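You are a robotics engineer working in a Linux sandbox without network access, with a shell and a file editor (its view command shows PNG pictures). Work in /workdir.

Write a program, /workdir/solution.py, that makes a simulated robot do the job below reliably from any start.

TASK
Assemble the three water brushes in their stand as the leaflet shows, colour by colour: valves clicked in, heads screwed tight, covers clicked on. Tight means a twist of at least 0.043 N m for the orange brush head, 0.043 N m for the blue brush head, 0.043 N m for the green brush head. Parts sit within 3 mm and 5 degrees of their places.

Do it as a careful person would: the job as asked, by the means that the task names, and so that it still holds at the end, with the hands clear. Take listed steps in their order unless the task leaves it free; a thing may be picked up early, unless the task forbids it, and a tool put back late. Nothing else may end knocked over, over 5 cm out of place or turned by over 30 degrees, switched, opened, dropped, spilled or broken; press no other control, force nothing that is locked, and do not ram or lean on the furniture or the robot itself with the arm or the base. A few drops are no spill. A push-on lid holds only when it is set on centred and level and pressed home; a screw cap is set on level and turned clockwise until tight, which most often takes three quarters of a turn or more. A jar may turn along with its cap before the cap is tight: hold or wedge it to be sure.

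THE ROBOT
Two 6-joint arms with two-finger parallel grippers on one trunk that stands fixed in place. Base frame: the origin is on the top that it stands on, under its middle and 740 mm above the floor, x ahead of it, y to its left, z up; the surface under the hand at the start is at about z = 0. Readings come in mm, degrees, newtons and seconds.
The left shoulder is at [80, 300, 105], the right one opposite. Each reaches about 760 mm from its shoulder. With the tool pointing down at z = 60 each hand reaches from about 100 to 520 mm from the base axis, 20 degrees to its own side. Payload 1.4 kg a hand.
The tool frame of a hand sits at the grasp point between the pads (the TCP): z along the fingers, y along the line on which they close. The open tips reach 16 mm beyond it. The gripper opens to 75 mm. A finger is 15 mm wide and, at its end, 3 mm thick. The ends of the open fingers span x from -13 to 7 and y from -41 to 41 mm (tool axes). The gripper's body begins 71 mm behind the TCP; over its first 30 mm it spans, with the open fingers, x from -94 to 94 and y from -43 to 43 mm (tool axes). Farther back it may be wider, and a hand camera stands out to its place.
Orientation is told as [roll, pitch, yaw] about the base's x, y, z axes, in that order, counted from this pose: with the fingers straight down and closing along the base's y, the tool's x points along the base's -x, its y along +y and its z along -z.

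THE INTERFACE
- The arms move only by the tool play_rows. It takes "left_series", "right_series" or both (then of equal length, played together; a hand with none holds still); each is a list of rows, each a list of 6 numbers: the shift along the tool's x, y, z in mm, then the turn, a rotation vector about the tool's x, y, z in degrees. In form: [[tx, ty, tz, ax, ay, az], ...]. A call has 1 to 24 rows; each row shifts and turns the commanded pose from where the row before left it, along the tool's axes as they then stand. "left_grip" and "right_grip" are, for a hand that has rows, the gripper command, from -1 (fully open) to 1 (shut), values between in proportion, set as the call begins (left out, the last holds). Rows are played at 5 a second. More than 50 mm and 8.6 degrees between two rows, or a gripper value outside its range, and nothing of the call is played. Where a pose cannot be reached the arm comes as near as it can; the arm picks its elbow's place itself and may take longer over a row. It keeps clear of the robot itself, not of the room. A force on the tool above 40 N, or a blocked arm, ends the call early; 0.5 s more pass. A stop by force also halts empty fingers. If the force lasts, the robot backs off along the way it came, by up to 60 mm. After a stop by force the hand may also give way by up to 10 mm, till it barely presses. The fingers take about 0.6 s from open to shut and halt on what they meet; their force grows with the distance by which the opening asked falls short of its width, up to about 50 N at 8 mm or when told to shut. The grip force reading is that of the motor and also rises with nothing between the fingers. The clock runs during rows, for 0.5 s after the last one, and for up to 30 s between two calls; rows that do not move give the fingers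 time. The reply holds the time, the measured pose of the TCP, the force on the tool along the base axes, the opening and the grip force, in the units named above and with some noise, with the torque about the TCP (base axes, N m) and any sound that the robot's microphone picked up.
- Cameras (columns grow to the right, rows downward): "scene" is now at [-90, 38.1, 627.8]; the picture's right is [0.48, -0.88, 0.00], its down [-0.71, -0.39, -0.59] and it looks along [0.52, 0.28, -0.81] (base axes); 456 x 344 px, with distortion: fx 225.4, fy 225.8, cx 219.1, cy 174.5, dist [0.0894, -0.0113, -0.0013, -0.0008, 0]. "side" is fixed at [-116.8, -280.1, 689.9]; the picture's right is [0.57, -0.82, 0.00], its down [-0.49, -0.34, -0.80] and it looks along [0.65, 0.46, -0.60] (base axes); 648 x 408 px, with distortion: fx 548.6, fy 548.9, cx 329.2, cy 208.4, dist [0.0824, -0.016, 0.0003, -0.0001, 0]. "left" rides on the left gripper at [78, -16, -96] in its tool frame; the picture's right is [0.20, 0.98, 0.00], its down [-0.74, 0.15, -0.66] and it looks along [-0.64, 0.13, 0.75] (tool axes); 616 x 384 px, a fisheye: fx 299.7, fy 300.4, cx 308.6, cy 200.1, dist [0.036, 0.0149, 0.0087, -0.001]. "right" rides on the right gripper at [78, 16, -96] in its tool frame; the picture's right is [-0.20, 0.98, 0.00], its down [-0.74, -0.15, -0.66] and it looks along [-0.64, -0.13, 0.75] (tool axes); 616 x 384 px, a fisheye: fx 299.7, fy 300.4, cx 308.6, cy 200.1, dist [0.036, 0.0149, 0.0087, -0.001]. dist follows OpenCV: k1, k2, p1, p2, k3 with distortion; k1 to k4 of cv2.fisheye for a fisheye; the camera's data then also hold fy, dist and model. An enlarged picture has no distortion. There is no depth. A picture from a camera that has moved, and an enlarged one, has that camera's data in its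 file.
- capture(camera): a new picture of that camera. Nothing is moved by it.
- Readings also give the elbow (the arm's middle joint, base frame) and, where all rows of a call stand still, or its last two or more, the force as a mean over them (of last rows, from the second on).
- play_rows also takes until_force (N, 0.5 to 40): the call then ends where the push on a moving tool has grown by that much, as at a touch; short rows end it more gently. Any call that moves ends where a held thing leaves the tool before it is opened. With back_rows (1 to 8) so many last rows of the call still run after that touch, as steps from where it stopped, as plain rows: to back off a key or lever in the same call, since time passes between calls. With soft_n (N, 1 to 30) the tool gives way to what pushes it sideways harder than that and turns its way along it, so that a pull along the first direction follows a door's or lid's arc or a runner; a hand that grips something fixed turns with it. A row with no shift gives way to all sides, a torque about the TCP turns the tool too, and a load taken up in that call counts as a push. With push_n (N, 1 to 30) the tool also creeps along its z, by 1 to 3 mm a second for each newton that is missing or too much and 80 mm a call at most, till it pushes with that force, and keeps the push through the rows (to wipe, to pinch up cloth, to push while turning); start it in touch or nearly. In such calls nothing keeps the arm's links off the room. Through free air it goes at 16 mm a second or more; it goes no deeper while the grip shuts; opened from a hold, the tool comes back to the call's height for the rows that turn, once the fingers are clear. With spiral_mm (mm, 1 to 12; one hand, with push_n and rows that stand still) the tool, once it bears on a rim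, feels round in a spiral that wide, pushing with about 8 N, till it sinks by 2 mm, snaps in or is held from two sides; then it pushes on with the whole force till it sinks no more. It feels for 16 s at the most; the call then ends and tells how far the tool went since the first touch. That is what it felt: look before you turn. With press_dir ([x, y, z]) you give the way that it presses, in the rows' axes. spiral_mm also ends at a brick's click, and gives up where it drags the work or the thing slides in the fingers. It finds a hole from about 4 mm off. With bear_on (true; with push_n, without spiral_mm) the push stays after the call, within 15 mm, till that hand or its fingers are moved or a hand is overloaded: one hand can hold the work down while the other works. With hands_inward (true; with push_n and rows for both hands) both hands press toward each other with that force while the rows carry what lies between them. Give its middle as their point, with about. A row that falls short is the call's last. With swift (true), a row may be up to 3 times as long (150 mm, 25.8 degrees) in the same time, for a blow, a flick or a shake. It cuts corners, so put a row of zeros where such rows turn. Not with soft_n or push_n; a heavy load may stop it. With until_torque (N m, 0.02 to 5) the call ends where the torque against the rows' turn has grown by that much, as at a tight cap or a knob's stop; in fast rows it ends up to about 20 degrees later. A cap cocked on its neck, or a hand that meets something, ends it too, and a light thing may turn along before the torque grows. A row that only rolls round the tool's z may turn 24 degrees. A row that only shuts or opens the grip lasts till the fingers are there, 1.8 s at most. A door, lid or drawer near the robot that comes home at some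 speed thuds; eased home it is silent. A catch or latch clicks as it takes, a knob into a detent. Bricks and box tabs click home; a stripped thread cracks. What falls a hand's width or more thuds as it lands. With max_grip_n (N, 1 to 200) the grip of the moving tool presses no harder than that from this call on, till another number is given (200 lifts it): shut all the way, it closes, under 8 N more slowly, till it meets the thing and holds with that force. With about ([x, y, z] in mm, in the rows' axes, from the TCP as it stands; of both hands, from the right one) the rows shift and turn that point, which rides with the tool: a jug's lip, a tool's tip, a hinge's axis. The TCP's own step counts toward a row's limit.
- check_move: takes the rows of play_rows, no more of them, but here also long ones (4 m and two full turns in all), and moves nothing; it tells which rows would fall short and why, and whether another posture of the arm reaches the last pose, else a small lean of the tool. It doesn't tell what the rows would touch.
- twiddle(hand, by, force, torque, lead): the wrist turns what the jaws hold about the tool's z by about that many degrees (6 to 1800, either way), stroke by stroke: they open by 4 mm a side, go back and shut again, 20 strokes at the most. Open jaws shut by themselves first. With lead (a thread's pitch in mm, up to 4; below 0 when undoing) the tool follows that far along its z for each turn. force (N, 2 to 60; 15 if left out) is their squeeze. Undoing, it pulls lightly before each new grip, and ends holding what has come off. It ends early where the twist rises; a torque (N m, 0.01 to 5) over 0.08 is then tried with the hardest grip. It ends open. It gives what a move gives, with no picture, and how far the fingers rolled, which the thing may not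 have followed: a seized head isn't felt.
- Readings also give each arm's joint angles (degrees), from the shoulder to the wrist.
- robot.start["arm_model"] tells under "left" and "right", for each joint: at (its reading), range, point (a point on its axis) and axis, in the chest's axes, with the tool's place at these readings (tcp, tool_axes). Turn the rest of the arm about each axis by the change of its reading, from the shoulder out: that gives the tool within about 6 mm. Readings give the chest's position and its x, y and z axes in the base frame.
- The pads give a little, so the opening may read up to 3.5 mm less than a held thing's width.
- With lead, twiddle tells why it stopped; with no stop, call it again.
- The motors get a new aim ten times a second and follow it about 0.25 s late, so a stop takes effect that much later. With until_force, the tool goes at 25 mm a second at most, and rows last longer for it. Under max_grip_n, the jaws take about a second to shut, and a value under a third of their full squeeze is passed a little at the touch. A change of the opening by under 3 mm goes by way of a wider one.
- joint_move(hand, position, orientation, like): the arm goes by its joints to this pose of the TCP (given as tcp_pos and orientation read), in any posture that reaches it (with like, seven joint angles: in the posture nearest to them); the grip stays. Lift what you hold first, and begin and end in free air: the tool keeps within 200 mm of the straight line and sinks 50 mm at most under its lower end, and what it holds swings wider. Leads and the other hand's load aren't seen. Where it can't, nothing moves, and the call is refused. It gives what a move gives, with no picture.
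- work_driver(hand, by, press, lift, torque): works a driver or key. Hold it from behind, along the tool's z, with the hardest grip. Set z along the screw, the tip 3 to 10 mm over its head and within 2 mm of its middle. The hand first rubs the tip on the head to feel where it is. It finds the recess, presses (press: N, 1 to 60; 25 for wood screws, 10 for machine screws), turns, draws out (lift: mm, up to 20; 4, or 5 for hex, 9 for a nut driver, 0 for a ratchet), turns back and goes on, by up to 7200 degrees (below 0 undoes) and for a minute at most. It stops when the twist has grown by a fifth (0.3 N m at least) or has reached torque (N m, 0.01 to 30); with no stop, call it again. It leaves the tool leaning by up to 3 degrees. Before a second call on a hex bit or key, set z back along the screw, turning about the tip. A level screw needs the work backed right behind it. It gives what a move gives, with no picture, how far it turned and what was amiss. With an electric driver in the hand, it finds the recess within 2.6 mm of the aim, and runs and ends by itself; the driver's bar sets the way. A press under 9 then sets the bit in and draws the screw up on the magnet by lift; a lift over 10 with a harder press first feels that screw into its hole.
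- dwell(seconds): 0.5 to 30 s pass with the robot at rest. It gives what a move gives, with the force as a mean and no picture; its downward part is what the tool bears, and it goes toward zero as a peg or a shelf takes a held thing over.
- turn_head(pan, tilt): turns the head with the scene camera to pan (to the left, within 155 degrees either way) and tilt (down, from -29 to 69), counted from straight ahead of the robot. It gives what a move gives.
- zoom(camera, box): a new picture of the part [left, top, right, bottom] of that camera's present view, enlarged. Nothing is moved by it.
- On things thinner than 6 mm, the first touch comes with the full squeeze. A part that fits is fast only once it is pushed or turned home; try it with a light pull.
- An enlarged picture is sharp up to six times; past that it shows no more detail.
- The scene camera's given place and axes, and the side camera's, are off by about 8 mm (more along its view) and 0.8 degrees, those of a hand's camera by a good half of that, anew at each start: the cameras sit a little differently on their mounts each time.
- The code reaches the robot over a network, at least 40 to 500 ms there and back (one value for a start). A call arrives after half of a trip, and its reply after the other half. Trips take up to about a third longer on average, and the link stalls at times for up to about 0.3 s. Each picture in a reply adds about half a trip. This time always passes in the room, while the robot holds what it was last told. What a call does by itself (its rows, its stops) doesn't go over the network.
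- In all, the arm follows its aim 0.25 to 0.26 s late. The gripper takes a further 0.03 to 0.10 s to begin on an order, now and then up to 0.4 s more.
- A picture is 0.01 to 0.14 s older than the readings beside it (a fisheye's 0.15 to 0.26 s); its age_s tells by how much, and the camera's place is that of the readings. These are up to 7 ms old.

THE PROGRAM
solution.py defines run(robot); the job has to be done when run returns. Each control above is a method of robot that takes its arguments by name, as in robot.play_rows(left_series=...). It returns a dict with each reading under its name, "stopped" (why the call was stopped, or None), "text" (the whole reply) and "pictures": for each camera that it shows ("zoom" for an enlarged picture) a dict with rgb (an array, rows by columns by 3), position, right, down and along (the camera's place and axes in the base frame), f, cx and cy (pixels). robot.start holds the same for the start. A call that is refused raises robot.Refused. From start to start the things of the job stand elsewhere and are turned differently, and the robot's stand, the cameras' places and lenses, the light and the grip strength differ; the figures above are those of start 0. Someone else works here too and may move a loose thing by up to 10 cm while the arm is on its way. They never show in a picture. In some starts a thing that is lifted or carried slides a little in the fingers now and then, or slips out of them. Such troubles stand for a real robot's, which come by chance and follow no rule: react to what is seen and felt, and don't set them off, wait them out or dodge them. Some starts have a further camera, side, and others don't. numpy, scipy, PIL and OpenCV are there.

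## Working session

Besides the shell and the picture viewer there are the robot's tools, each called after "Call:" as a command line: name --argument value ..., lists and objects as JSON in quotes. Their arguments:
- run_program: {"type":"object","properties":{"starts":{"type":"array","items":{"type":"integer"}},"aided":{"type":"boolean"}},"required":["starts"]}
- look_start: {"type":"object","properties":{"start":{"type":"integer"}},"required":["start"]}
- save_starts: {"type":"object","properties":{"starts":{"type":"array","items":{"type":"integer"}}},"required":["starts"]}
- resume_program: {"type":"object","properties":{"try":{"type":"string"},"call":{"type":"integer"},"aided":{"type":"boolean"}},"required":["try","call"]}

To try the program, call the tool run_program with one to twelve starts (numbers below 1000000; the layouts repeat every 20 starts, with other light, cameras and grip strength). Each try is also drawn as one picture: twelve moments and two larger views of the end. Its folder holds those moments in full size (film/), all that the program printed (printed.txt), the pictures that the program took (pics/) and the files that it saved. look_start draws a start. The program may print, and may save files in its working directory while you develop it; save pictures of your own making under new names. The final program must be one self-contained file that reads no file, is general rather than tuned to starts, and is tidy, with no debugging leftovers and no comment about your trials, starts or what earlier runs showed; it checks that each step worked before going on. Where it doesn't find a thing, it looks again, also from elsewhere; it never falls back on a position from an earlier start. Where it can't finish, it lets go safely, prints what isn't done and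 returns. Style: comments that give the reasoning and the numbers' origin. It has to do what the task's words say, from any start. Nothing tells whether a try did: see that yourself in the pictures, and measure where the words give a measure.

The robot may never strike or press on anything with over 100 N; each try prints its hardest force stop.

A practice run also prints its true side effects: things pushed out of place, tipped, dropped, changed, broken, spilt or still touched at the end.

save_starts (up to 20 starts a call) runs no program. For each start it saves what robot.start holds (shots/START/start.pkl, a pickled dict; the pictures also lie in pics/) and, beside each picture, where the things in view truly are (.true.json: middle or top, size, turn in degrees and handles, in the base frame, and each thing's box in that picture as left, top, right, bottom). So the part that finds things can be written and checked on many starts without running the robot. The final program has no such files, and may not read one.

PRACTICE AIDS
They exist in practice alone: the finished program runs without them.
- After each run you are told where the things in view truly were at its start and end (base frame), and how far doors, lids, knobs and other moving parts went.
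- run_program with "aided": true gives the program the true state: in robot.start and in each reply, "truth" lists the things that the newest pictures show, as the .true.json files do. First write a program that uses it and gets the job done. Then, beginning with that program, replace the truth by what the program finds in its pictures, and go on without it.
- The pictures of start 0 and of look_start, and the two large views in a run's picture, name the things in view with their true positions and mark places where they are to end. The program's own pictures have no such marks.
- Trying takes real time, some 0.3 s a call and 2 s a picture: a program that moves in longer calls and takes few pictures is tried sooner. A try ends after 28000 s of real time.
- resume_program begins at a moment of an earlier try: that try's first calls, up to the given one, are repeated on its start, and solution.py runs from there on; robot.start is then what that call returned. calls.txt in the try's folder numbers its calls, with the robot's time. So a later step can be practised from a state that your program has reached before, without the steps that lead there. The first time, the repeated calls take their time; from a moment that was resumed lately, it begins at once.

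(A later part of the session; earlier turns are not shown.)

```bash
cd /workdir && ls && wc -l src/* e1.py && cat src/a_geom.py src/b_arm.py
```

```text
dev.py
dims.py
e1.py
e2.py
grid.py
kin.py
kinpart.py
kinstudy.pkl
layouts.txt
lib0.py
mk.sh
mont.py
pics
pl.py
poses.py
res.sh
runs
shots
solution.py
src
start0
study.py
study2.py
study3.py
study4.py
study5.py
t1.py
t10.py
t11.py
t2.py
t3.py
t4.py
t5.py
t6.py
t7.py
t8.py
t9.py
v
x1.py
x2.py
x3.py
x4.py
x5.py
x6.py
x7.py
x8.py
x9.py
   74 src/a_geom.py
  115 src/b_arm.py
  186 src/c_view.py
  121 src/d_shapes.py
   42 src/e_calib.py
  124 src/f_hand.py
   91 src/g_room.py
   70 src/z_dev.py
  124 e1.py
  947 total
import itertools

import cv2
import numpy as np
from scipy.optimize import least_squares
from scipy.spatial import ConvexHull
from scipy.spatial.transform import Rotation

UP = np.array([0.0, 0.0, 1.0])
TOOL_DOWN = np.diag([-1.0, 1.0, -1.0])  # the tool's axes at roll = pitch = yaw = 0


class Trouble(Exception):
    """A step did not work; the message says what was seen or felt."""


def unit(v):
    v = np.asarray(v, float)
    return v / (np.linalg.norm(v, axis=-1, keepdims=True) + 1e-12)


def turn(degrees):
    """Rotation matrix of a rotation vector."""
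    return cv2.Rodrigues(np.radians(np.asarray(degrees, float)))[0]


def turn_of(matrix):
    """Rotation vector of a rotation matrix, in degrees."""
    return Rotation.from_matrix(matrix).as_rotvec(degrees=True)


def angle(a, b):
    return np.degrees(np.arccos(np.clip(unit(a) @ unit(b), -1, 1)))


def frame(position, axes=np.eye(3)):
    pose = np.eye(4)
    pose[:3, :3], pose[:3, 3] = axes, position
    return pose


def place(pose, points):
    return np.asarray(points, float) @ pose[:3, :3].T + pose[:3, 3]


def shifted(pose, by):
    return frame(pose[:3, 3] + by, pose[:3, :3])


def nudged(pose, step):
    """The pose shifted by step[:3] and turned about its own origin by step[3:], in outer axes."""
    return frame(pose[:3, 3] + step[:3], turn(step[3:]) @ pose[:3, :3])


def gap(goal, pose):
    """The step that nudges pose on to goal."""
    return np.r_[goal[:3, 3] - pose[:3, 3], turn_of(goal[:3, :3] @ pose[:3, :3].T)]


def tool_axes(heading, pitch, roll=0.0):
    """Fingers towards heading and pitch degrees below level; the camera is beneath at roll 0."""
    return turn([0, 0, heading]) @ turn([0, pitch - 90, 0]) @ TOOL_DOWN @ turn([0, 0, roll])


def along(position, axis):
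    """A pose whose z is the given axis: all that a round part needs."""
    z = unit(axis)
    x = unit(np.cross(np.eye(3)[np.argmin(abs(z))], z))
    return frame(position, np.c_[x, np.cross(z, x), z])


inverse = np.linalg.inv


# ---------------------------------------------------------------- the arm and its errors

JOINTS = [0, 1, 3, 4, 5, 6]  # of the seven readings the third stands for no joint


class Arm:
    """The left arm as its motors read it, and as it truly stands.

    The difference is a fixed offset in each joint, sag in shoulder and elbow, and the
    camera's seat on its mount. Places are given in the frame of this corrected arm.
    """

    def __init__(self, start):
        model, chest = start["arm_model"]["left"], np.array(start["chest position"])
        self.zero = np.array(model["at"])[JOINTS]
        self.low, self.high = np.array(model["range"])[JOINTS].T
        self.points = np.array(model["point"])[JOINTS] + chest
        self.axes = unit(np.array(model["axis"])[JOINTS])
        axes = Rotation.from_matrix(np.array(model["tool_axes"]).T).as_matrix()
        self.tool = frame(np.array(model["tcp"]) + chest, axes)
        self.mount = inverse(read_pose(start)) @ camera_pose(start["pictures"]["left"])
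        # The errors before any picture is taken: six joint offsets (degrees; the first is only a
        # choice of frame, the wrist's make up most of the 2 to 6 that the data sheet admits), sag
        # of shoulder and elbow (degrees per N m), the camera's shift (mm) and turn (degrees).
        self.expected = np.r_[np.zeros(6), 0.0, 0.22, np.zeros(6)]
        self.doubt = np.diag(np.r_[0.01, 0.6, 0.6, 5, 5, 5, 0.1, 0.12, 4, 4, 4, 0.5, 0.5, 0.5] ** 2)
        self.errors = self.expected.copy()
        # Upper arm upright, forearm level, fingers down: from here the links' sizes are read.
        tool, points, _ = self.chain(np.array([0, 0, 90, 90, 90, 0]))
        self.square = points[:4]
        self.wrist_link = points[3, 2] - points[4, 2]
        self.wrist_centre = place(inverse(tool), points[3] - self.wrist_link * UP)

    def chain(self, q):
        """The tool's pose, and a point on and the axis of each joint."""
        axes, shift, points, joint_axes = np.eye(3), np.zeros(3), [], []
        for point, axis, by in zip(self.points, self.axes, q - self.zero):
            points.append(axes @ point + shift)
            joint_axes.append(axes @ axis)
            axes = axes @ turn(axis * by)
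            shift = points[-1] - axes @ point
        return frame(shift, axes) @ self.tool, np.array(points), np.array(joint_axes)

    def bent(self, q, errors=None):
        """True joint angles for read ones. The links' masses (kg) are guesses that the sag scales."""
        errors = self.errors if errors is None else errors
        tool, points, axes = self.chain(q)
        middles = np.vstack([(points[1:4] + points[2:5]) / 2, points[5], place(tool, [-40, 0, -90])])
        weights = 9.81e-3 * np.array([1.2, 1.0, 0.45, 0.4, 0.7])
        true = q + errors[:6]
        for j in (1, 2):
            moment = weights[j - 1:] @ (middles[j - 1:] - points[j])
            true[j] += errors[5 + j] * (moment[0] * axes[j, 1] - moment[1] * axes[j, 0])
        return true

    def true_pose(self, q, errors=None):
        return self.chain(self.bent(q, errors))[0]

    def camera(self, errors=None):
        """The camera's pose in the tool frame."""
        return nudged(self.mount, (self.errors if errors is None else errors)[8:])

    def closed_form(self, pose):
        """Joint angles for an arm whose three pitch axes are exactly parallel, elbow up."""
        base, shoulder, elbow, wrist = self.square
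        fingers, centre = pose[:3, 2], place(pose, self.wrist_centre)
        bearing = np.arctan2(centre[1] - base[1], centre[0] - base[0])
        out, left = np.array([np.cos(bearing), np.sin(bearing), 0]), np.array([-np.sin(bearing), np.cos(bearing), 0])
        # In the arm's plane, as complex numbers: outward + i * upward.
        way = complex(fingers @ out, fingers[2])
        span = complex((centre - base) @ out - (shoulder - base)[0], centre[2] - shoulder[2])
        span -= self.wrist_link * way / abs(way)
        upper, fore = (complex(v[0], v[2]) for v in (elbow - shoulder, wrist - elbow))
        cosine = (abs(span) ** 2 - abs(upper) ** 2 - abs(fore) ** 2) / (2 * abs(upper * fore))
        if abs(cosine) > 1:
            return None
        bend = np.arccos(cosine)
        lean = -np.angle(span / (abs(upper) + abs(fore) * np.exp(-1j * bend)) / upper)
        fold = bend + np.angle(fore / upper)
        yaw_axis = unit(np.cross(left, fingers))
        q = np.degrees([-bearing, lean, fold + np.pi / 2, np.angle(np.exp(-1j * (lean + fold)) / way),
                        np.arccos(np.clip(-fingers @ left, -1, 1)),
                        np.arctan2(yaw_axis @ pose[:3, 1], yaw_axis @ pose[:3, 0])])
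        return q

    def solve(self, pose):
        """Joint angles at which the chain has this pose; None if it is too far away."""
        q = self.closed_form(pose)
        again = None if q is None else self.closed_form(self.chain(q)[0])
        return None if again is None else 2 * q - again

    def reach(self, pose, slack=-5):
        """Read joint angles that truly put the tool there and keep slack degrees from the stops."""
        true = self.solve(pose)
        if true is None:
            return None
        q = true - self.errors[:6]
        q = q + true - self.bent(q)
        return q if self.slack(q) > slack else None

    def slack(self, q):
        """Degrees to the nearest joint stop; the elbow is straight at 14 degrees."""
        return min((q - self.low).min(), (self.high - q).min(), q[2] + self.errors[2] - 16)


def read_pose(reply):
    axes = Rotation.from_euler("xyz", reply["left_orientation"], degrees=True).as_matrix()
    return frame(reply["left_tcp_pos"], axes @ TOOL_DOWN)


def camera_pose(picture):
    axes = np.c_[picture["right"], picture["down"], picture["along"]]
    return frame(picture["position"], Rotation.from_matrix(axes).as_matrix())
```

```bash
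cd /workdir && cat src/c_view.py src/d_shapes.py
```

```text
# ---------------------------------------------------------------- pictures and edges

def finger_corners(opening, side):
    """One finger in the tool frame: a plate that widens and thickens towards its root."""
    return np.array([[x, side * (opening / 2 + y), z] for x, y, z in (
        (7, 0, 16), (7, 3, 16), (-4.3, 0, 16), (-4.3, 3, 16), (7, 7.8, -11.3), (-52, 0, -38),
        (7, 0, -60), (7, 23, -45), (7, 26, -60), (-94, 0, -55), (-94, 26, -55))], float)


class View:
    """A picture of the hand camera, and where that camera truly stood."""

    def __init__(self, picture, arm, q, opening):
        self.rgb = picture["rgb"]
        self.size = np.array(self.rgb.shape[1::-1])
        self.focal = np.array([picture["f"], picture.get("fy", picture["f"])])
        self.centre = np.array([picture["cx"], picture["cy"]])
        self.fisheye = picture["dist"] if picture.get("model") == "fisheye" else None
        # The camera's place is told with more digits than the tool's, so the angles come from it.
        exact = arm.solve(camera_pose(picture) @ inverse(arm.mount))
        self.q = q if exact is None else exact
        self.opening = opening
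        self.locate(arm)
        self.pixels = cv2.GaussianBlur(self.rgb.astype(np.float32), (0, 0), 0.7)
        self.field = None
        palm = [[x, y, z] for x in (7, -94) for y in (-65, 65) for z in (-60, -90)]
        fingers = [finger_corners(opening, side) for side in (-1, 1)]
        self.hand = [ConvexHull(corners).equations for corners in [palm] + [f[:7] for f in fingers] + [f[4:] for f in fingers]]

    def locate(self, arm):
        self.tool = arm.true_pose(self.q)
        self.pose = self.tool @ arm.camera()

    @property
    def eye(self):
        return self.pose[:3, 3]

    def project(self, points):
        p = (np.asarray(points, float) - self.eye) @ self.pose[:3, :3]
        if self.fisheye is None:
            return p[..., :2] / np.maximum(p[..., 2:], 1.0) * self.focal + self.centre
        radius = np.hypot(p[..., :1], p[..., 1:2]) + 1e-9
        return p[..., :2] / radius * self.warp(np.arctan2(radius, p[..., 2:])) * self.focal + self.centre

    def warp(self, theta):
        return theta * np.polyval(np.r_[self.fisheye[::-1], 1.0], theta * theta)

    def ray(self, pixel):
        p = (np.asarray(pixel, float) - self.centre) / self.focal
        if self.fisheye is not None:
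            thetas, radius = np.linspace(0, 1.45, 300), np.linalg.norm(p) + 1e-9
            p = p / radius * np.tan(np.interp(radius, self.warp(thetas), thetas))
        return self.pose[:3, :3] @ unit(np.r_[p, 1.0])

    def on_level(self, pixel, height):
        ray = self.ray(pixel)
        return self.eye + ray * (height - self.eye[2]) / min(ray[2], -1e-3)

    def shows(self, points):
        """Which points lie in the picture and are not behind the hand, or within 0.7 mm of that."""
        uv = self.project(points)
        shown = ((uv > 3) & (uv < self.size - 4)).all(-1)
        points, eye = place(inverse(self.tool), points), place(inverse(self.tool), self.eye)
        for faces in self.hand:
            # The sight line, from 0 at the point to 1 at the eye, is cut down to what is inside all faces.
            out, rate = points @ faces[:, :3].T + faces[:, 3] - 0.7, (eye - points) @ faces[:, :3].T
            cut = -out / (rate + 1e-9)
            shown &= np.where(rate < 0, cut, 0).max(1).clip(0) > np.where(rate >= 0, cut, 1).min(1).clip(max=1)
        return shown

    def match(self, uv, normals, blur):
        """How well edges of the picture run through these pixels across these normals, from 0 to 1."""
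        if self.field is None:
            tones = shade_blind(cv2.GaussianBlur(self.pixels, (0, 0), 0.8))
            gx, gy = cv2.Sobel(tones, -1, 1, 0), cv2.Sobel(tones, -1, 0, 1)
            # Edge directions as doubled angles, so that dark-to-light and light-to-dark agree.
            field = np.dstack([(gx * gx - gy * gy).sum(2), 2 * (gx * gy).sum(2)])
            strength = np.linalg.norm(field, axis=2)
            # Measured against the strongest edge near by, a faint edge counts nearly as a bold one.
            self.field = field / (cv2.dilate(strength, np.ones((5, 5))) + 0.02)[..., None]
        found = cv2.remap(cv2.GaussianBlur(self.field, (0, 0), blur), uv.astype(np.float32), None, cv2.INTER_LINEAR)
        doubled = np.c_[normals[:, 0] ** 2 - normals[:, 1] ** 2, 2 * normals.prod(1)].astype(np.float32)
        return np.sqrt(np.maximum(np.einsum("snk,nk->sn", found, doubled), 0))

    def edges(self, uv, normals, reach):
        """For each point the distance along its normal to an edge, and whether that is a clear one."""
        steps = np.arange(-reach - 1, reach + 1.01, 0.5)
        profile = 0
        for aside in (-2, -1, 0, 1, 2):  # five lines side by side average the grain out
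            at = (uv + aside * normals[:, ::-1] * [1, -1])[:, None] + steps[:, None] * normals[:, None]
            profile = profile + cv2.remap(self.pixels, at.astype(np.float32), None, cv2.INTER_CUBIC,
                                          borderMode=cv2.BORDER_REPLICATE) / 5
        tones, steps = shade_blind(profile), steps[2:-2]
        contrast = np.linalg.norm(tones[:, 3:-1] - tones[:, 1:-3], axis=2)
        # The edge is chosen by contrast but placed by plain slope, which favours neither side.
        slope = np.linalg.norm(profile[:, 2:] - profile[:, :-2], axis=2)
        peak = (slope[:, 1:-1] >= slope[:, :-2]) & (slope[:, 1:-1] >= slope[:, 2:])
        best = np.argmax(peak * np.sqrt(contrast) * np.exp(-(steps / reach) ** 2), axis=1)
        row = np.arange(len(uv))
        before, top, after = (slope[row, best + k] for k in range(3))
        distance = steps[best] + 0.25 * (before - after) / np.minimum(before - 2 * top + after, -1e-6)
        return distance, peak[row, best] & (contrast[row, best] > 0.02)


def shade_blind(pixels):
    """Log colours with brightness halved: shadows and highlights then count for less than hue."""
    tones = np.log(np.maximum(pixels, 0) + 20)
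    return tones - 0.5 * tones.mean(-1, keepdims=True)


class Fit:
    """A shape's pose, found by pulling its outline on to the edges in a view.

    spread is the covariance of the guess (a step as in nudged). Results: pose, its covariance
    spread, and support, the share of the outline in view that lies on an edge.
    """

    def __init__(self, view, shape, guess, spread, hidden=None):
        self.view, self.shape, self.hidden, self.guess = view, shape, hidden, guess
        self.root = np.linalg.cholesky(spread + 1e-9 * np.eye(6))
        self.pose, self.spread, self.support = guess, spread, 0.0
        state = self.search()
        for window in (4, 3, 2, 2):
            uv, normals, motion, weight = self.trace(state)
            if weight.sum() < 8:
                self.support = 0.0
                return
            slope = np.einsum("nk,nks->ns", normals, motion)
            miss, clear = view.edges(uv, normals, window)
            step = np.zeros(6)
            for _ in range(5):
                # Neighbouring points err alike, so each counts as good to a pixel only.
                trust = weight * clear / (1 + ((miss - slope @ step) * 4 / window) ** 2)
                normal = slope.T @ (trust[:, None] * slope) + np.eye(6)
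                step = np.linalg.solve(normal, slope.T @ (trust * miss) - state)
            state = state + step
            self.support = np.average(clear & (abs(miss - slope @ step) < 1.2), weights=weight)
        self.pose, self.spread = nudged(guess, self.root @ state), self.root @ inverse(normal) @ self.root.T

    def trace(self, state):
        """The visible outline's pixels and normals, how they move with the state, and their weights."""
        pose, view = nudged(self.guess, self.root @ state), self.view
        points, tangents, visible = self.shape.outline(pose, view.eye)
        visible = visible & view.shows(points)
        if self.hidden is not None:
            visible &= ~self.hidden(points, view.eye)
        points, arms = points[visible], points[visible] - pose[:3, 3]
        uv = view.project(points)
        way = (view.project(points + 0.1 * tangents[visible]) - uv) * 10
        moves = [0.1 * axis for axis in np.eye(3)] + [np.radians(0.1) * np.cross(axis, arms) for axis in np.eye(3)]
        motion = np.stack([view.project(points + move) - uv for move in moves], 2) * 10 @ self.root
        # Points that crowd closer than four pixels share one vote.
        return uv, unit(way)[:, ::-1] * [-1, 1], motion, np.minimum(np.linalg.norm(way, axis=1) / 4, 1)

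    def search(self):
        """Tries poses all over the spread on blurred edges, then narrows in round the best ones."""
        random = np.random.default_rng(0)
        states, blur = random.normal(size=(3000, 6)) * np.linspace(0, 1.6, 3000)[:, None], None
        while True:
            uv, normals, motion, weight = self.trace(np.zeros(6) if blur is None or blur > 1.5 else states[0])
            if weight.sum() < 8:
                return np.zeros(6)
            origin = np.zeros(6) if blur is None or blur > 1.5 else states[0]
            slope = np.einsum("nk,nks->ns", normals, motion)
            swing = slope.T @ (weight[:, None] * slope) / weight.sum()
            blur = max(np.sqrt(np.trace(swing)) / 5, 2.5) if blur is None else blur * 0.7
            moved = uv + ((states - origin) @ motion.reshape(-1, 6).T).reshape(len(states), -1, 2)
            score = self.view.match(moved, normals, blur) @ weight / weight.sum() - 0.003 * (states ** 2).sum(1)
            order = np.argsort(-score)
            if blur < 0.7:
                return states[order[0]]
            best = []
            for k in order[:600]:  # the twelve best that differ by more than the blur
                if len(best) < 12 and all((states[k] - b) @ swing @ (states[k] - b) > blur ** 2 for b in best):
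                    best.append(states[k])
            scatter = np.linalg.cholesky(inverse(3 * swing / blur ** 2 + 4 * np.eye(6)))
            states = np.vstack([best, np.tile(best, (120, 1)) + random.normal(size=(120 * len(best), 6)) @ scatter.T])


def spread_of(mm, degrees, axes=np.eye(3), lever=np.zeros(3)):
    """Covariance of a pose that may shift along axes and turn about a point lever from its origin."""
    effect = np.kron(np.eye(2), axes)
    effect[:3, 3:] = np.radians(np.cross(lever, axes.T).T)
    return effect @ np.diag(np.r_[np.ones(3) * mm, np.ones(3) * degrees] ** 2) @ effect.T


# ---------------------------------------------------------------- the kit's shapes
# All sizes are in mm and were measured in enlarged pictures of the kit.

COLOURS = ("orange", "blue", "green")


class Stand:
    """A wooden block on a black plate. Its frame: middle of the top, y towards the labels."""

    LENGTH, WIDTH, BLOCK, HEIGHT, PITCH, HOLE, LABEL = 184.0, 44.0, 31.3, 40.0, 65.0, 7.6, 15.5
    PLATE = (200.0, 70.0)
    HOLES = np.array([[-PITCH, 0, 0], [0, 0, 0], [PITCH, 0, 0]])

    def __init__(self):
        edges = [self.rectangle([0, 0, 0], self.LENGTH, self.WIDTH, 3, False),
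                 self.rectangle([0, 0, -self.BLOCK], self.LENGTH, self.WIDTH, 4, True)]
        around = np.linspace(0, 2 * np.pi, 24, endpoint=False)
        radial = np.c_[np.cos(around), np.sin(around), 0 * around]
        for hole in self.HOLES:
            edges.append(np.c_[hole + self.HOLE * radial, 2 * np.cross(UP, radial), 0 * radial + UP])
            edges.append(self.rectangle(hole + [0, self.LABEL, 0.3], 28, 8, 2.5, False))
        self.points, self.tangents, self.faces = np.split(np.vstack(edges), 3, axis=1)

    @staticmethod
    def rectangle(middle, length, width, spacing, on_walls):
        rows = []
        for way, out, size, depth in (([1, 0, 0], [0, 1, 0], length, width), ([0, 1, 0], [1, 0, 0], width, length)):
            for side in (np.array(out), -np.array(out)):
                for s in np.linspace(-1, 1, int(size / spacing)) * (size / 2 - 1.5):
                    rows.append(np.r_[middle + side * depth / 2 + s * np.array(way), spacing * np.array(way),
                                      side if on_walls else UP])
        return np.array(rows)

    def outline(self, pose, eye):
        points, axes = place(pose, self.points), pose[:3, :3]
        return points, self.tangents @ axes.T, (unit(eye - points) * (self.faces @ axes.T)).sum(1) > 0.12


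class Round:
    """A turned part. Its frame: middle of the end that goes down, z up along its axis.

    sides are (from, to, radius, radius) pieces of its wall. rings are (height, radius) edges
    round it; the ones in mouths are openings in its top.
    """

    def __init__(self, sides, rings, mouths=()):
        self.sides = np.array(sides, float)
        self.length, self.radius = self.sides[:, 1].max(), self.sides[:, 2:].max()
        self.flanks = np.array([[a + s * (b - a), ra + s * (rb - ra), (rb - ra) / (b - a), side]
                                for a, b, ra, rb in sides for side in (-1, 1) if b - a > 1.5
                                for s in (np.arange(int((b - a) / 0.8)) + 1) / (int((b - a) / 0.8) + 1)])
        self.rings = np.array([[h, r, t, (h, r) in mouths] for h, r in list(rings) + list(mouths)
                               for t in np.linspace(0, 2 * np.pi, int(8 * r), endpoint=False)])

    def outline(self, pose, eye):
        eye = place(inverse(pose), eye)
        bearing, off_axis = np.arctan2(eye[1], eye[0]), np.hypot(eye[0], eye[1]) + 1e-6
        h, r, taper, side = self.flanks.T
        grazing = (r + taper * (eye[2] - h)) / off_axis
        t = bearing + side * np.arccos(np.clip(grazing, -1, 1))
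        flank = np.c_[r * np.cos(t), r * np.sin(t), h], 0.8 * np.c_[taper * np.cos(t), taper * np.sin(t), 1 + 0 * t]
        h, r, t, mouth = self.rings.T
        ring = np.c_[r * np.cos(t), r * np.sin(t), h], 0.8 * np.c_[-np.sin(t), np.cos(t), 0 * t]
        points, tangents = np.vstack([flank[0], ring[0]]), np.vstack([flank[1], ring[1]])
        visible = ~self.blocks(points, eye, -0.08)
        visible[:len(grazing)] &= abs(grazing) < 0.9
        visible[len(grazing):] = np.where(mouth, eye[2] > h + 0.2 * off_axis, visible[len(grazing):])
        return place(pose, points), tangents @ pose[:3, :3].T, visible

    def blocks(self, points, eye, margin):
        """Whether the part stands between points and eye, all in the part's own frame."""
        way = eye - points
        way[:, 2] += 1e-6
        nearest = -(points[:, :2] * way[:, :2]).sum(1) / ((way[:, :2] ** 2).sum(1) + 1e-9)
        blocked = np.zeros(len(points), bool)
        for a, b, ra, rb in self.sides:
            ends = np.sort([(h - points[:, 2]) / way[:, 2] for h in (a - margin, b + margin)], axis=0)
            ends = np.clip(ends, 0, 1)
            at = points + np.clip(nearest, *ends)[:, None] * way
            inside = np.hypot(at[:, 0], at[:, 1]) < np.interp(at[:, 2], [a, b], [ra, rb]) + margin
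            blocked |= inside & (ends[1] > ends[0])
        return blocked


class Fingers:
    """The outline of the wide open fingertips, in the tool frame."""

    def __init__(self, opening):
        outer = [(7, 3.35, 14), (7, 7.75, -11.3), (7, 14.7, -28)]
        inner = [(6.5, 0.1, 16), (-4.25, 0.1, 16), (-27.2, 0.1, -10)]
        rows = []
        for side, line in itertools.product((-1, 1), (outer, inner)):
            line = (np.array(line) + [0, opening / 2, 0]) * [1, side, 1]
            for a, b in zip(line, line[1:]):
                rows += [np.r_[a + s * (b - a), (b - a) / 20] for s in np.linspace(0.12, 0.88, 16)]
        self.points, self.tangents = np.split(np.array(rows), 2, axis=1)

    def outline(self, pose, eye):
        return place(pose, self.points), self.tangents @ pose[:3, :3].T, np.ones(len(self.points), bool)


STAND = Stand()
BARREL = Round([(0, 84, 7.57, 7.57), (84, 95.6, 7.5, 7.5), (95.6, 96, 7.5, 7.1), (96, 103.5, 5.6, 5.6), (103.5, 104, 5.6, 5.1)],
               [(0.6, 7.57), (45.4, 7.57), (79.7, 7.57), (84, 7.57), (95.6, 7.5), (96, 5.6), (103.5, 5.6)], [(103.5, 3.72)])
VALVE = Round([(0, 2, 2.43, 3.39), (2, 12.1, 3.39, 3.39), (12.1, 14.3, 5.33, 5.33), (14.3, 23, 4.07, 4.07), (23, 24, 4.07, 3.03)],
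              [(0, 2.43), (12.1, 5.33), (14.3, 5.33), (14.3, 4.07), (23, 4.07), (24, 3.03)])
COVER = Round([(0, 47.3, 8.5, 8.5), (47.3, 48.1, 8.5, 7.6)], [(0.1, 8.5), (43.7, 8.5), (48.1, 7.6)])


def head_shape(knee, nozzle, root, belly, length):
    """A collar, a dark ferrule that narrows from knee to nozzle, and a tuft of bristles."""
    tuft = 48.1 + np.array([0, 0.26, 0.66, 1]) * (length - 48.1)
    return Round([(0, 23, 8.2, 8.2), (23, 23.7, 8.2, 7.5), (23.7, knee, 6, 6), (knee, 48.1, 6, nozzle),
                  (*tuft[:2], root, belly), (*tuft[1:3], belly, 0.57 * belly), (*tuft[2:], 0.57 * belly, 0.2)],
                 [(0, 8.2), (20.6, 8.2), (23.7, 6), (48.1, root)])


HEADS = {"orange": head_shape(34.7, 2.3, 1.7, 1.77, 60.4), "blue": head_shape(33.9, 2.75, 2.3, 2.47, 63.4),
         "green": head_shape(33.2, 3.2, 3.1, 3.37, 66.5)}
```

```bash
cd /workdir && cat src/e_calib.py src/f_hand.py src/g_room.py
```

```text
# ---------------------------------------------------------------- calibration on the stand

def seat_camera(hand):
    """Finds how the camera sits on the hand, from where it sees the open fingertips."""
    arm, tool = hand.arm, hand.pose
    view = hand.zoom(place(tool, [[7, side * hand.opening / 2, 0] for side in (-1, 1)]), 15)
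    view.hand = []
    lever = view.eye - tool[:3, 3]
    fit = Fit(view, Fingers(hand.opening), view.tool, spread_of(4, 0.5, lever=lever))
    if fit.support < 0.6:
        return False
    arm.errors[8:] = arm.expected[8:] = gap(inverse(fit.pose) @ view.pose, arm.mount)
    effect = np.kron(np.eye(2), tool[:3, :3].T)
    effect[:3, 3:] = tool[:3, :3].T @ np.radians(np.cross(np.eye(3), lever).T)
    arm.doubt[8:, 8:] = effect @ (fit.spread + spread_of(0.3, 0.2)) @ effect.T
    return True


def calibrate(arm, sightings, stand):
    """Sets the arm's errors so that all sightings of the stand agree, and gives the stand's pose.

    A sighting is (read joint angles, the camera's pose, a Fit of the stand from there).
    """
    measured = []
    for q, camera, fit in sightings:
        # Play in the joints moves the camera by about 0.5 mm and 0.12 degrees from pose to pose.
        spread = fit.spread + spread_of(0.5, 0.12, lever=camera[:3, 3] - fit.pose[:3, 3])
        measured.append((q, camera, fit.pose, inverse(np.linalg.cholesky(spread))))

    trust = inverse(np.linalg.cholesky(arm.doubt))

    def misses(x):
        errors, pose = x[:14], nudged(stand, np.r_[x[14:17], 0, 0, x[17]])
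        rows = [weight @ gap(camera @ inverse(arm.true_pose(q, errors) @ arm.camera(errors)) @ pose, seen)
                for q, camera, seen, weight in measured]
        return np.concatenate(rows + [trust @ (errors - arm.expected), x[14:] / 30])

    best = least_squares(misses, np.r_[arm.errors, np.zeros(4)], loss="soft_l1", f_scale=2.0, max_nfev=15)
    arm.errors = best.x[:14]
    return nudged(stand, np.r_[best.x[14:17], 0, 0, best.x[17]]), best.fun[:6 * len(measured)]


# ---------------------------------------------------------------- moving the hand

def hand_points(opening, mount):
    """Points (x, y, z, radius) that cover fingers, palm, wrist and camera, in the tool frame."""
    rows = []
    for side in (-1, 1):
        corners = finger_corners(opening, side)
        for a, b in ((0, 2), (1, 3), (0, 6), (1, 4), (4, 7), (7, 8), (2, 5), (5, 9), (3, 10), (8, 10), (4, 10), (0, 9)):
            steps = 2 + int(np.linalg.norm(corners[a] - corners[b]) / 7)
            rows += [np.r_[p, 0] for p in np.linspace(corners[a], corners[b], steps)]
    rows += [[x, y, -72, 12] for x in np.linspace(-84, -3, 6) for y in np.linspace(-40, 40, 5)]
    rows += [[-44, 0, z, 48] for z in (-115, -155, -195)]
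    # The camera is a 24 mm cube behind its lens, on a stalk.
    rows += [np.r_[place(mount, [x, y, z]), 5] for x in (-9, 9) for y in (-9, 9) for z in (-21, -3)]
    rows += [[x, -12, -108, 9] for x in (10, 25, 40, 55, 70)]
    return np.array(rows, float)


class Hand:
    """The left hand. aim is the pose the motors were last told, in their own reckoning."""

    def __init__(self, robot):
        self.robot, self.arm = robot, Arm(robot.start)
        self.note(robot.start)
        self.aim, self.lead = read_pose(robot.start), np.zeros(6)
        self.wide = self.view(robot.start["pictures"]["left"])

    def note(self, reply):
        self.reply, self.opening = reply, reply["left_opening"]
        q = np.array(reply["left_joint angles"])[JOINTS]
        exact = self.arm.solve(read_pose(reply))
        self.q = q if exact is None else exact

    @property
    def pose(self):
        return self.arm.true_pose(self.q)

    def points(self, opening=None):
        return hand_points(self.opening if opening is None else opening, self.arm.mount)

    def view(self, picture):
        return View(picture, self.arm, self.q, self.opening)

    def look(self):
        self.wide = self.view(self.robot.capture(camera="left")["pictures"]["left"])
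        return self.wide

    def zoom(self, points, margin):
        """An enlarged view that takes in these points, with margin mm to spare."""
        wide = self.wide
        wide.q = self.q
        wide.locate(self.arm)
        uv = wide.project(points)
        spare = margin * wide.focal[0] / np.linalg.norm(points - wide.eye, axis=1).min()
        half = np.clip(np.ptp(uv, axis=0).max() / 2 + spare, 50, 180)  # 50: six times, as sharp as it gets
        middle = np.clip((uv.min(0) + uv.max(0)) / 2, half, wide.size - half)
        box = [int(x) for x in np.r_[middle - half, middle + half]]
        return self.view(self.robot.zoom(camera="left", box=box)["pictures"]["zoom"])

    def play(self, aims, **options):
        """Takes the aim through these poses, a row each. False if the robot stopped short."""
        for first in range(0, len(aims), 24):
            rows = []
            for aim in aims[first:first + 24]:
                step = inverse(self.aim) @ aim
                rows.append(np.r_[step[:3, 3], turn_of(step[:3, :3])].tolist())
                self.aim = aim
            self.note(self.robot.play_rows(left_series=rows, **options))
            short = "out of reach" in self.reply["text"]
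            if self.reply["stopped"] or short or "push_n" in options:
                self.aim = read_pose(self.reply)  # the robot has set its aim anew
            if self.reply["stopped"] or short:
                return False
        return True

    def grip(self, opening, force=200):
        self.play([self.aim] * 2, left_grip=float(np.clip(1 - opening / 37.5, -1, 1)), max_grip_n=force)

    def aims(self, poses, pace):
        """Rows of at most pace mm and 7 degrees from the present aim through these poses."""
        aims = [self.aim]
        for pose in poses:
            start, step = aims[-1], gap(pose, aims[-1])
            count = int(max(np.linalg.norm(step[:3]) / pace, np.linalg.norm(step[3:]) / 7)) + 1
            aims += [nudged(start, step * (k + 1) / count) for k in range(count)]
        return aims[1:]

    def follow(self, path):
        """Goes through these read joint angles."""
        aims = self.aims([self.arm.chain(q)[0] for q in path], 35)
        if not self.play(aims + aims[-1:]):
            raise Trouble(f"the arm stopped on its way ({self.reply['stopped'] or 'out of reach'})")

    def slide(self, goal, pace=8.0, **options):
        """Goes straight to a true pose nearby, keeping whatever lead the aim has over the tool."""
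        q = self.arm.reach(goal)
        if q is None:
            raise Trouble("the arm does not reach there")
        aims = self.aims([nudged(self.aim, gap(self.arm.chain(q)[0], read_pose(self.reply)))], pace)
        return self.play(aims + aims[-1:], **options)

    def arrive(self, goal, point=(0, 0, 0), within=(0.5, 1.0), tries=6, run_up=15 * UP):
        """Brings a point of the tool to where goal puts it, within (level, upright) mm.

        Small steps make the joints stick and jump by millimetres, but a run-up that eases out
        ends alike each time, to about 0.5 mm. So the run-up is repeated with a better aim.
        """
        q = self.arm.reach(goal)
        if q is None:
            raise Trouble("the arm does not reach there")
        for attempt in range(tries):
            aim = nudged(self.arm.chain(q)[0], self.lead)
            rise = self.aims([shifted(aim, run_up)], 6)
            if not self.play(rise + rise[-1:] * 2 + [shifted(aim, run_up * left) for left in EASE]):
                raise Trouble(f"the arm stopped on its way ({self.reply['stopped'] or 'out of reach'})")
            self.lead += (0.6 if attempt else 0.9) * (gap(aim, read_pose(self.reply)) - self.lead)
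            miss = place(goal, point) - place(self.pose, point)
            if np.hypot(*miss[:2]) < within[0] and abs(miss[2]) < within[1]:
                return True
        return False


EASE = np.array([11, 7.8, 5.4, 3.6, 2.4, 1.5, 0.9, 0.5, 0.25, 0.1, 0]) / 15  # share of a run-up left after each row

# ---------------------------------------------------------------- what stands where

class Thing:
    """A part of a brush, and where it was last seen."""

    def __init__(self, colour, kind, shape):
        self.colour, self.kind, self.shape, self.pose = colour, kind, shape, None

    def __str__(self):
        return f"{self.colour} {self.kind}"

    def middle(self):
        return place(self.pose, [0, 0, self.shape.length / 2])


class Room:
    """The things on the board, as obstacles."""

    def __init__(self):
        self.stand = None
        self.things = {(colour, kind): Thing(colour, kind, shape) for colour in COLOURS
                       for kind, shape in (("barrel", BARREL), ("valve", VALVE), ("head", HEADS[colour]), ("cover", COVER))}

    @property
    def floor(self):
        """The board's height; before the stand is found, that of the table with a board on it."""
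        return 10.0 if self.stand is None else self.stand[2, 3] - Stand.HEIGHT

    def clearance(self, points, apart=()):
        """How far balls (x, y, z, radius) keep from everything but the things in apart."""
        at, radii = points[..., :3], points[..., 3]
        distance = at[..., 2] - self.floor
        if self.stand is not None:
            local = place(inverse(self.stand), at)
            for half, top in (((Stand.LENGTH / 2, Stand.WIDTH / 2), 0), (np.divide(Stand.PLATE, 2), -Stand.BLOCK)):
                outside = np.concatenate([abs(local[..., :2]) - half, local[..., 2:] - top], -1)
                distance = np.minimum(distance, np.linalg.norm(np.maximum(outside, 0), axis=-1)
                                      + np.minimum(outside.max(-1), 0))
        for thing in self.things.values():
            if thing.pose is not None and thing not in apart:
                local = place(inverse(thing.pose), at)
                length = thing.shape.length
                out = np.hypot(local[..., 0], local[..., 1]) - thing.shape.radius
                beyond = abs(local[..., 2] - length / 2) - length / 2
                distance = np.minimum(distance, np.hypot(np.maximum(out, 0), np.maximum(beyond, 0))
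                                      + np.minimum(np.maximum(out, beyond), 0))
        return (distance - radii).min()

    def hiding(self, apart=(), also=()):
        """A test of which points the things, and the (shape, pose) pairs in also, hide from an eye."""
        blockers = [(t.shape, t.pose) for t in self.things.values() if t.pose is not None and t not in apart]

        def hidden(points, eye):
            blocked = np.zeros(len(points), bool)
            for shape, pose in blockers + list(also):
                back = inverse(pose)
                blocked |= shape.blocks(place(back, points), place(back, eye), 0.8)
            return blocked
        return hidden


def carried(pose, points):
    return np.c_[place(pose, points[:, :3]), points[:, 3]]


def rising(arm, q):
    """Joint angles that raise the tool from q in steps of about 8 mm, straight up while that is in reach."""
    path = [q]
    for _ in range(20):
        q = path[-1]
        higher = arm.reach(shifted(arm.true_pose(q), 8 * UP), min(4, arm.slack(q)))
        path.append(np.r_[q[0], q[1] - 0.6, max(q[2] - 0.5, min(q[2], 30)), q[3:]] if higher is None else higher)
    return path


def route(arm, room, start, goal, points, apart=(), margin=18.0):
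    """Joint angles from start up, across and down to goal, no higher than keeps margin mm clear."""
    def clear(path):
        return min(room.clearance(carried(arm.true_pose(q), points), apart) for q in path)

    up, down = rising(arm, start), rising(arm, goal)
    least = min(margin, clear([start]) - 1), min(margin, clear([goal]) - 1)
    for a, b in sorted(itertools.product((0, 2, 5, 9, 14, 20), repeat=2), key=sum):
        across = list(np.linspace(up[a], down[b], int(abs(down[b] - up[a]).max() / 3) + 2)[1:])
        # A short step may stay as near to things as its ends are.
        wanted = min(margin, min(least) + abs(down[b] - up[a]).max() / 2)
        if clear(across) >= wanted and clear(up[:a + 1]) >= least[0] - 2 and clear(down[:b + 1]) >= least[1] - 2:
            return up[3:a:3] + up[a:a + 1] + across + down[:b][::3][::-1]
    raise Trouble("there is no clear way for the arm")
```

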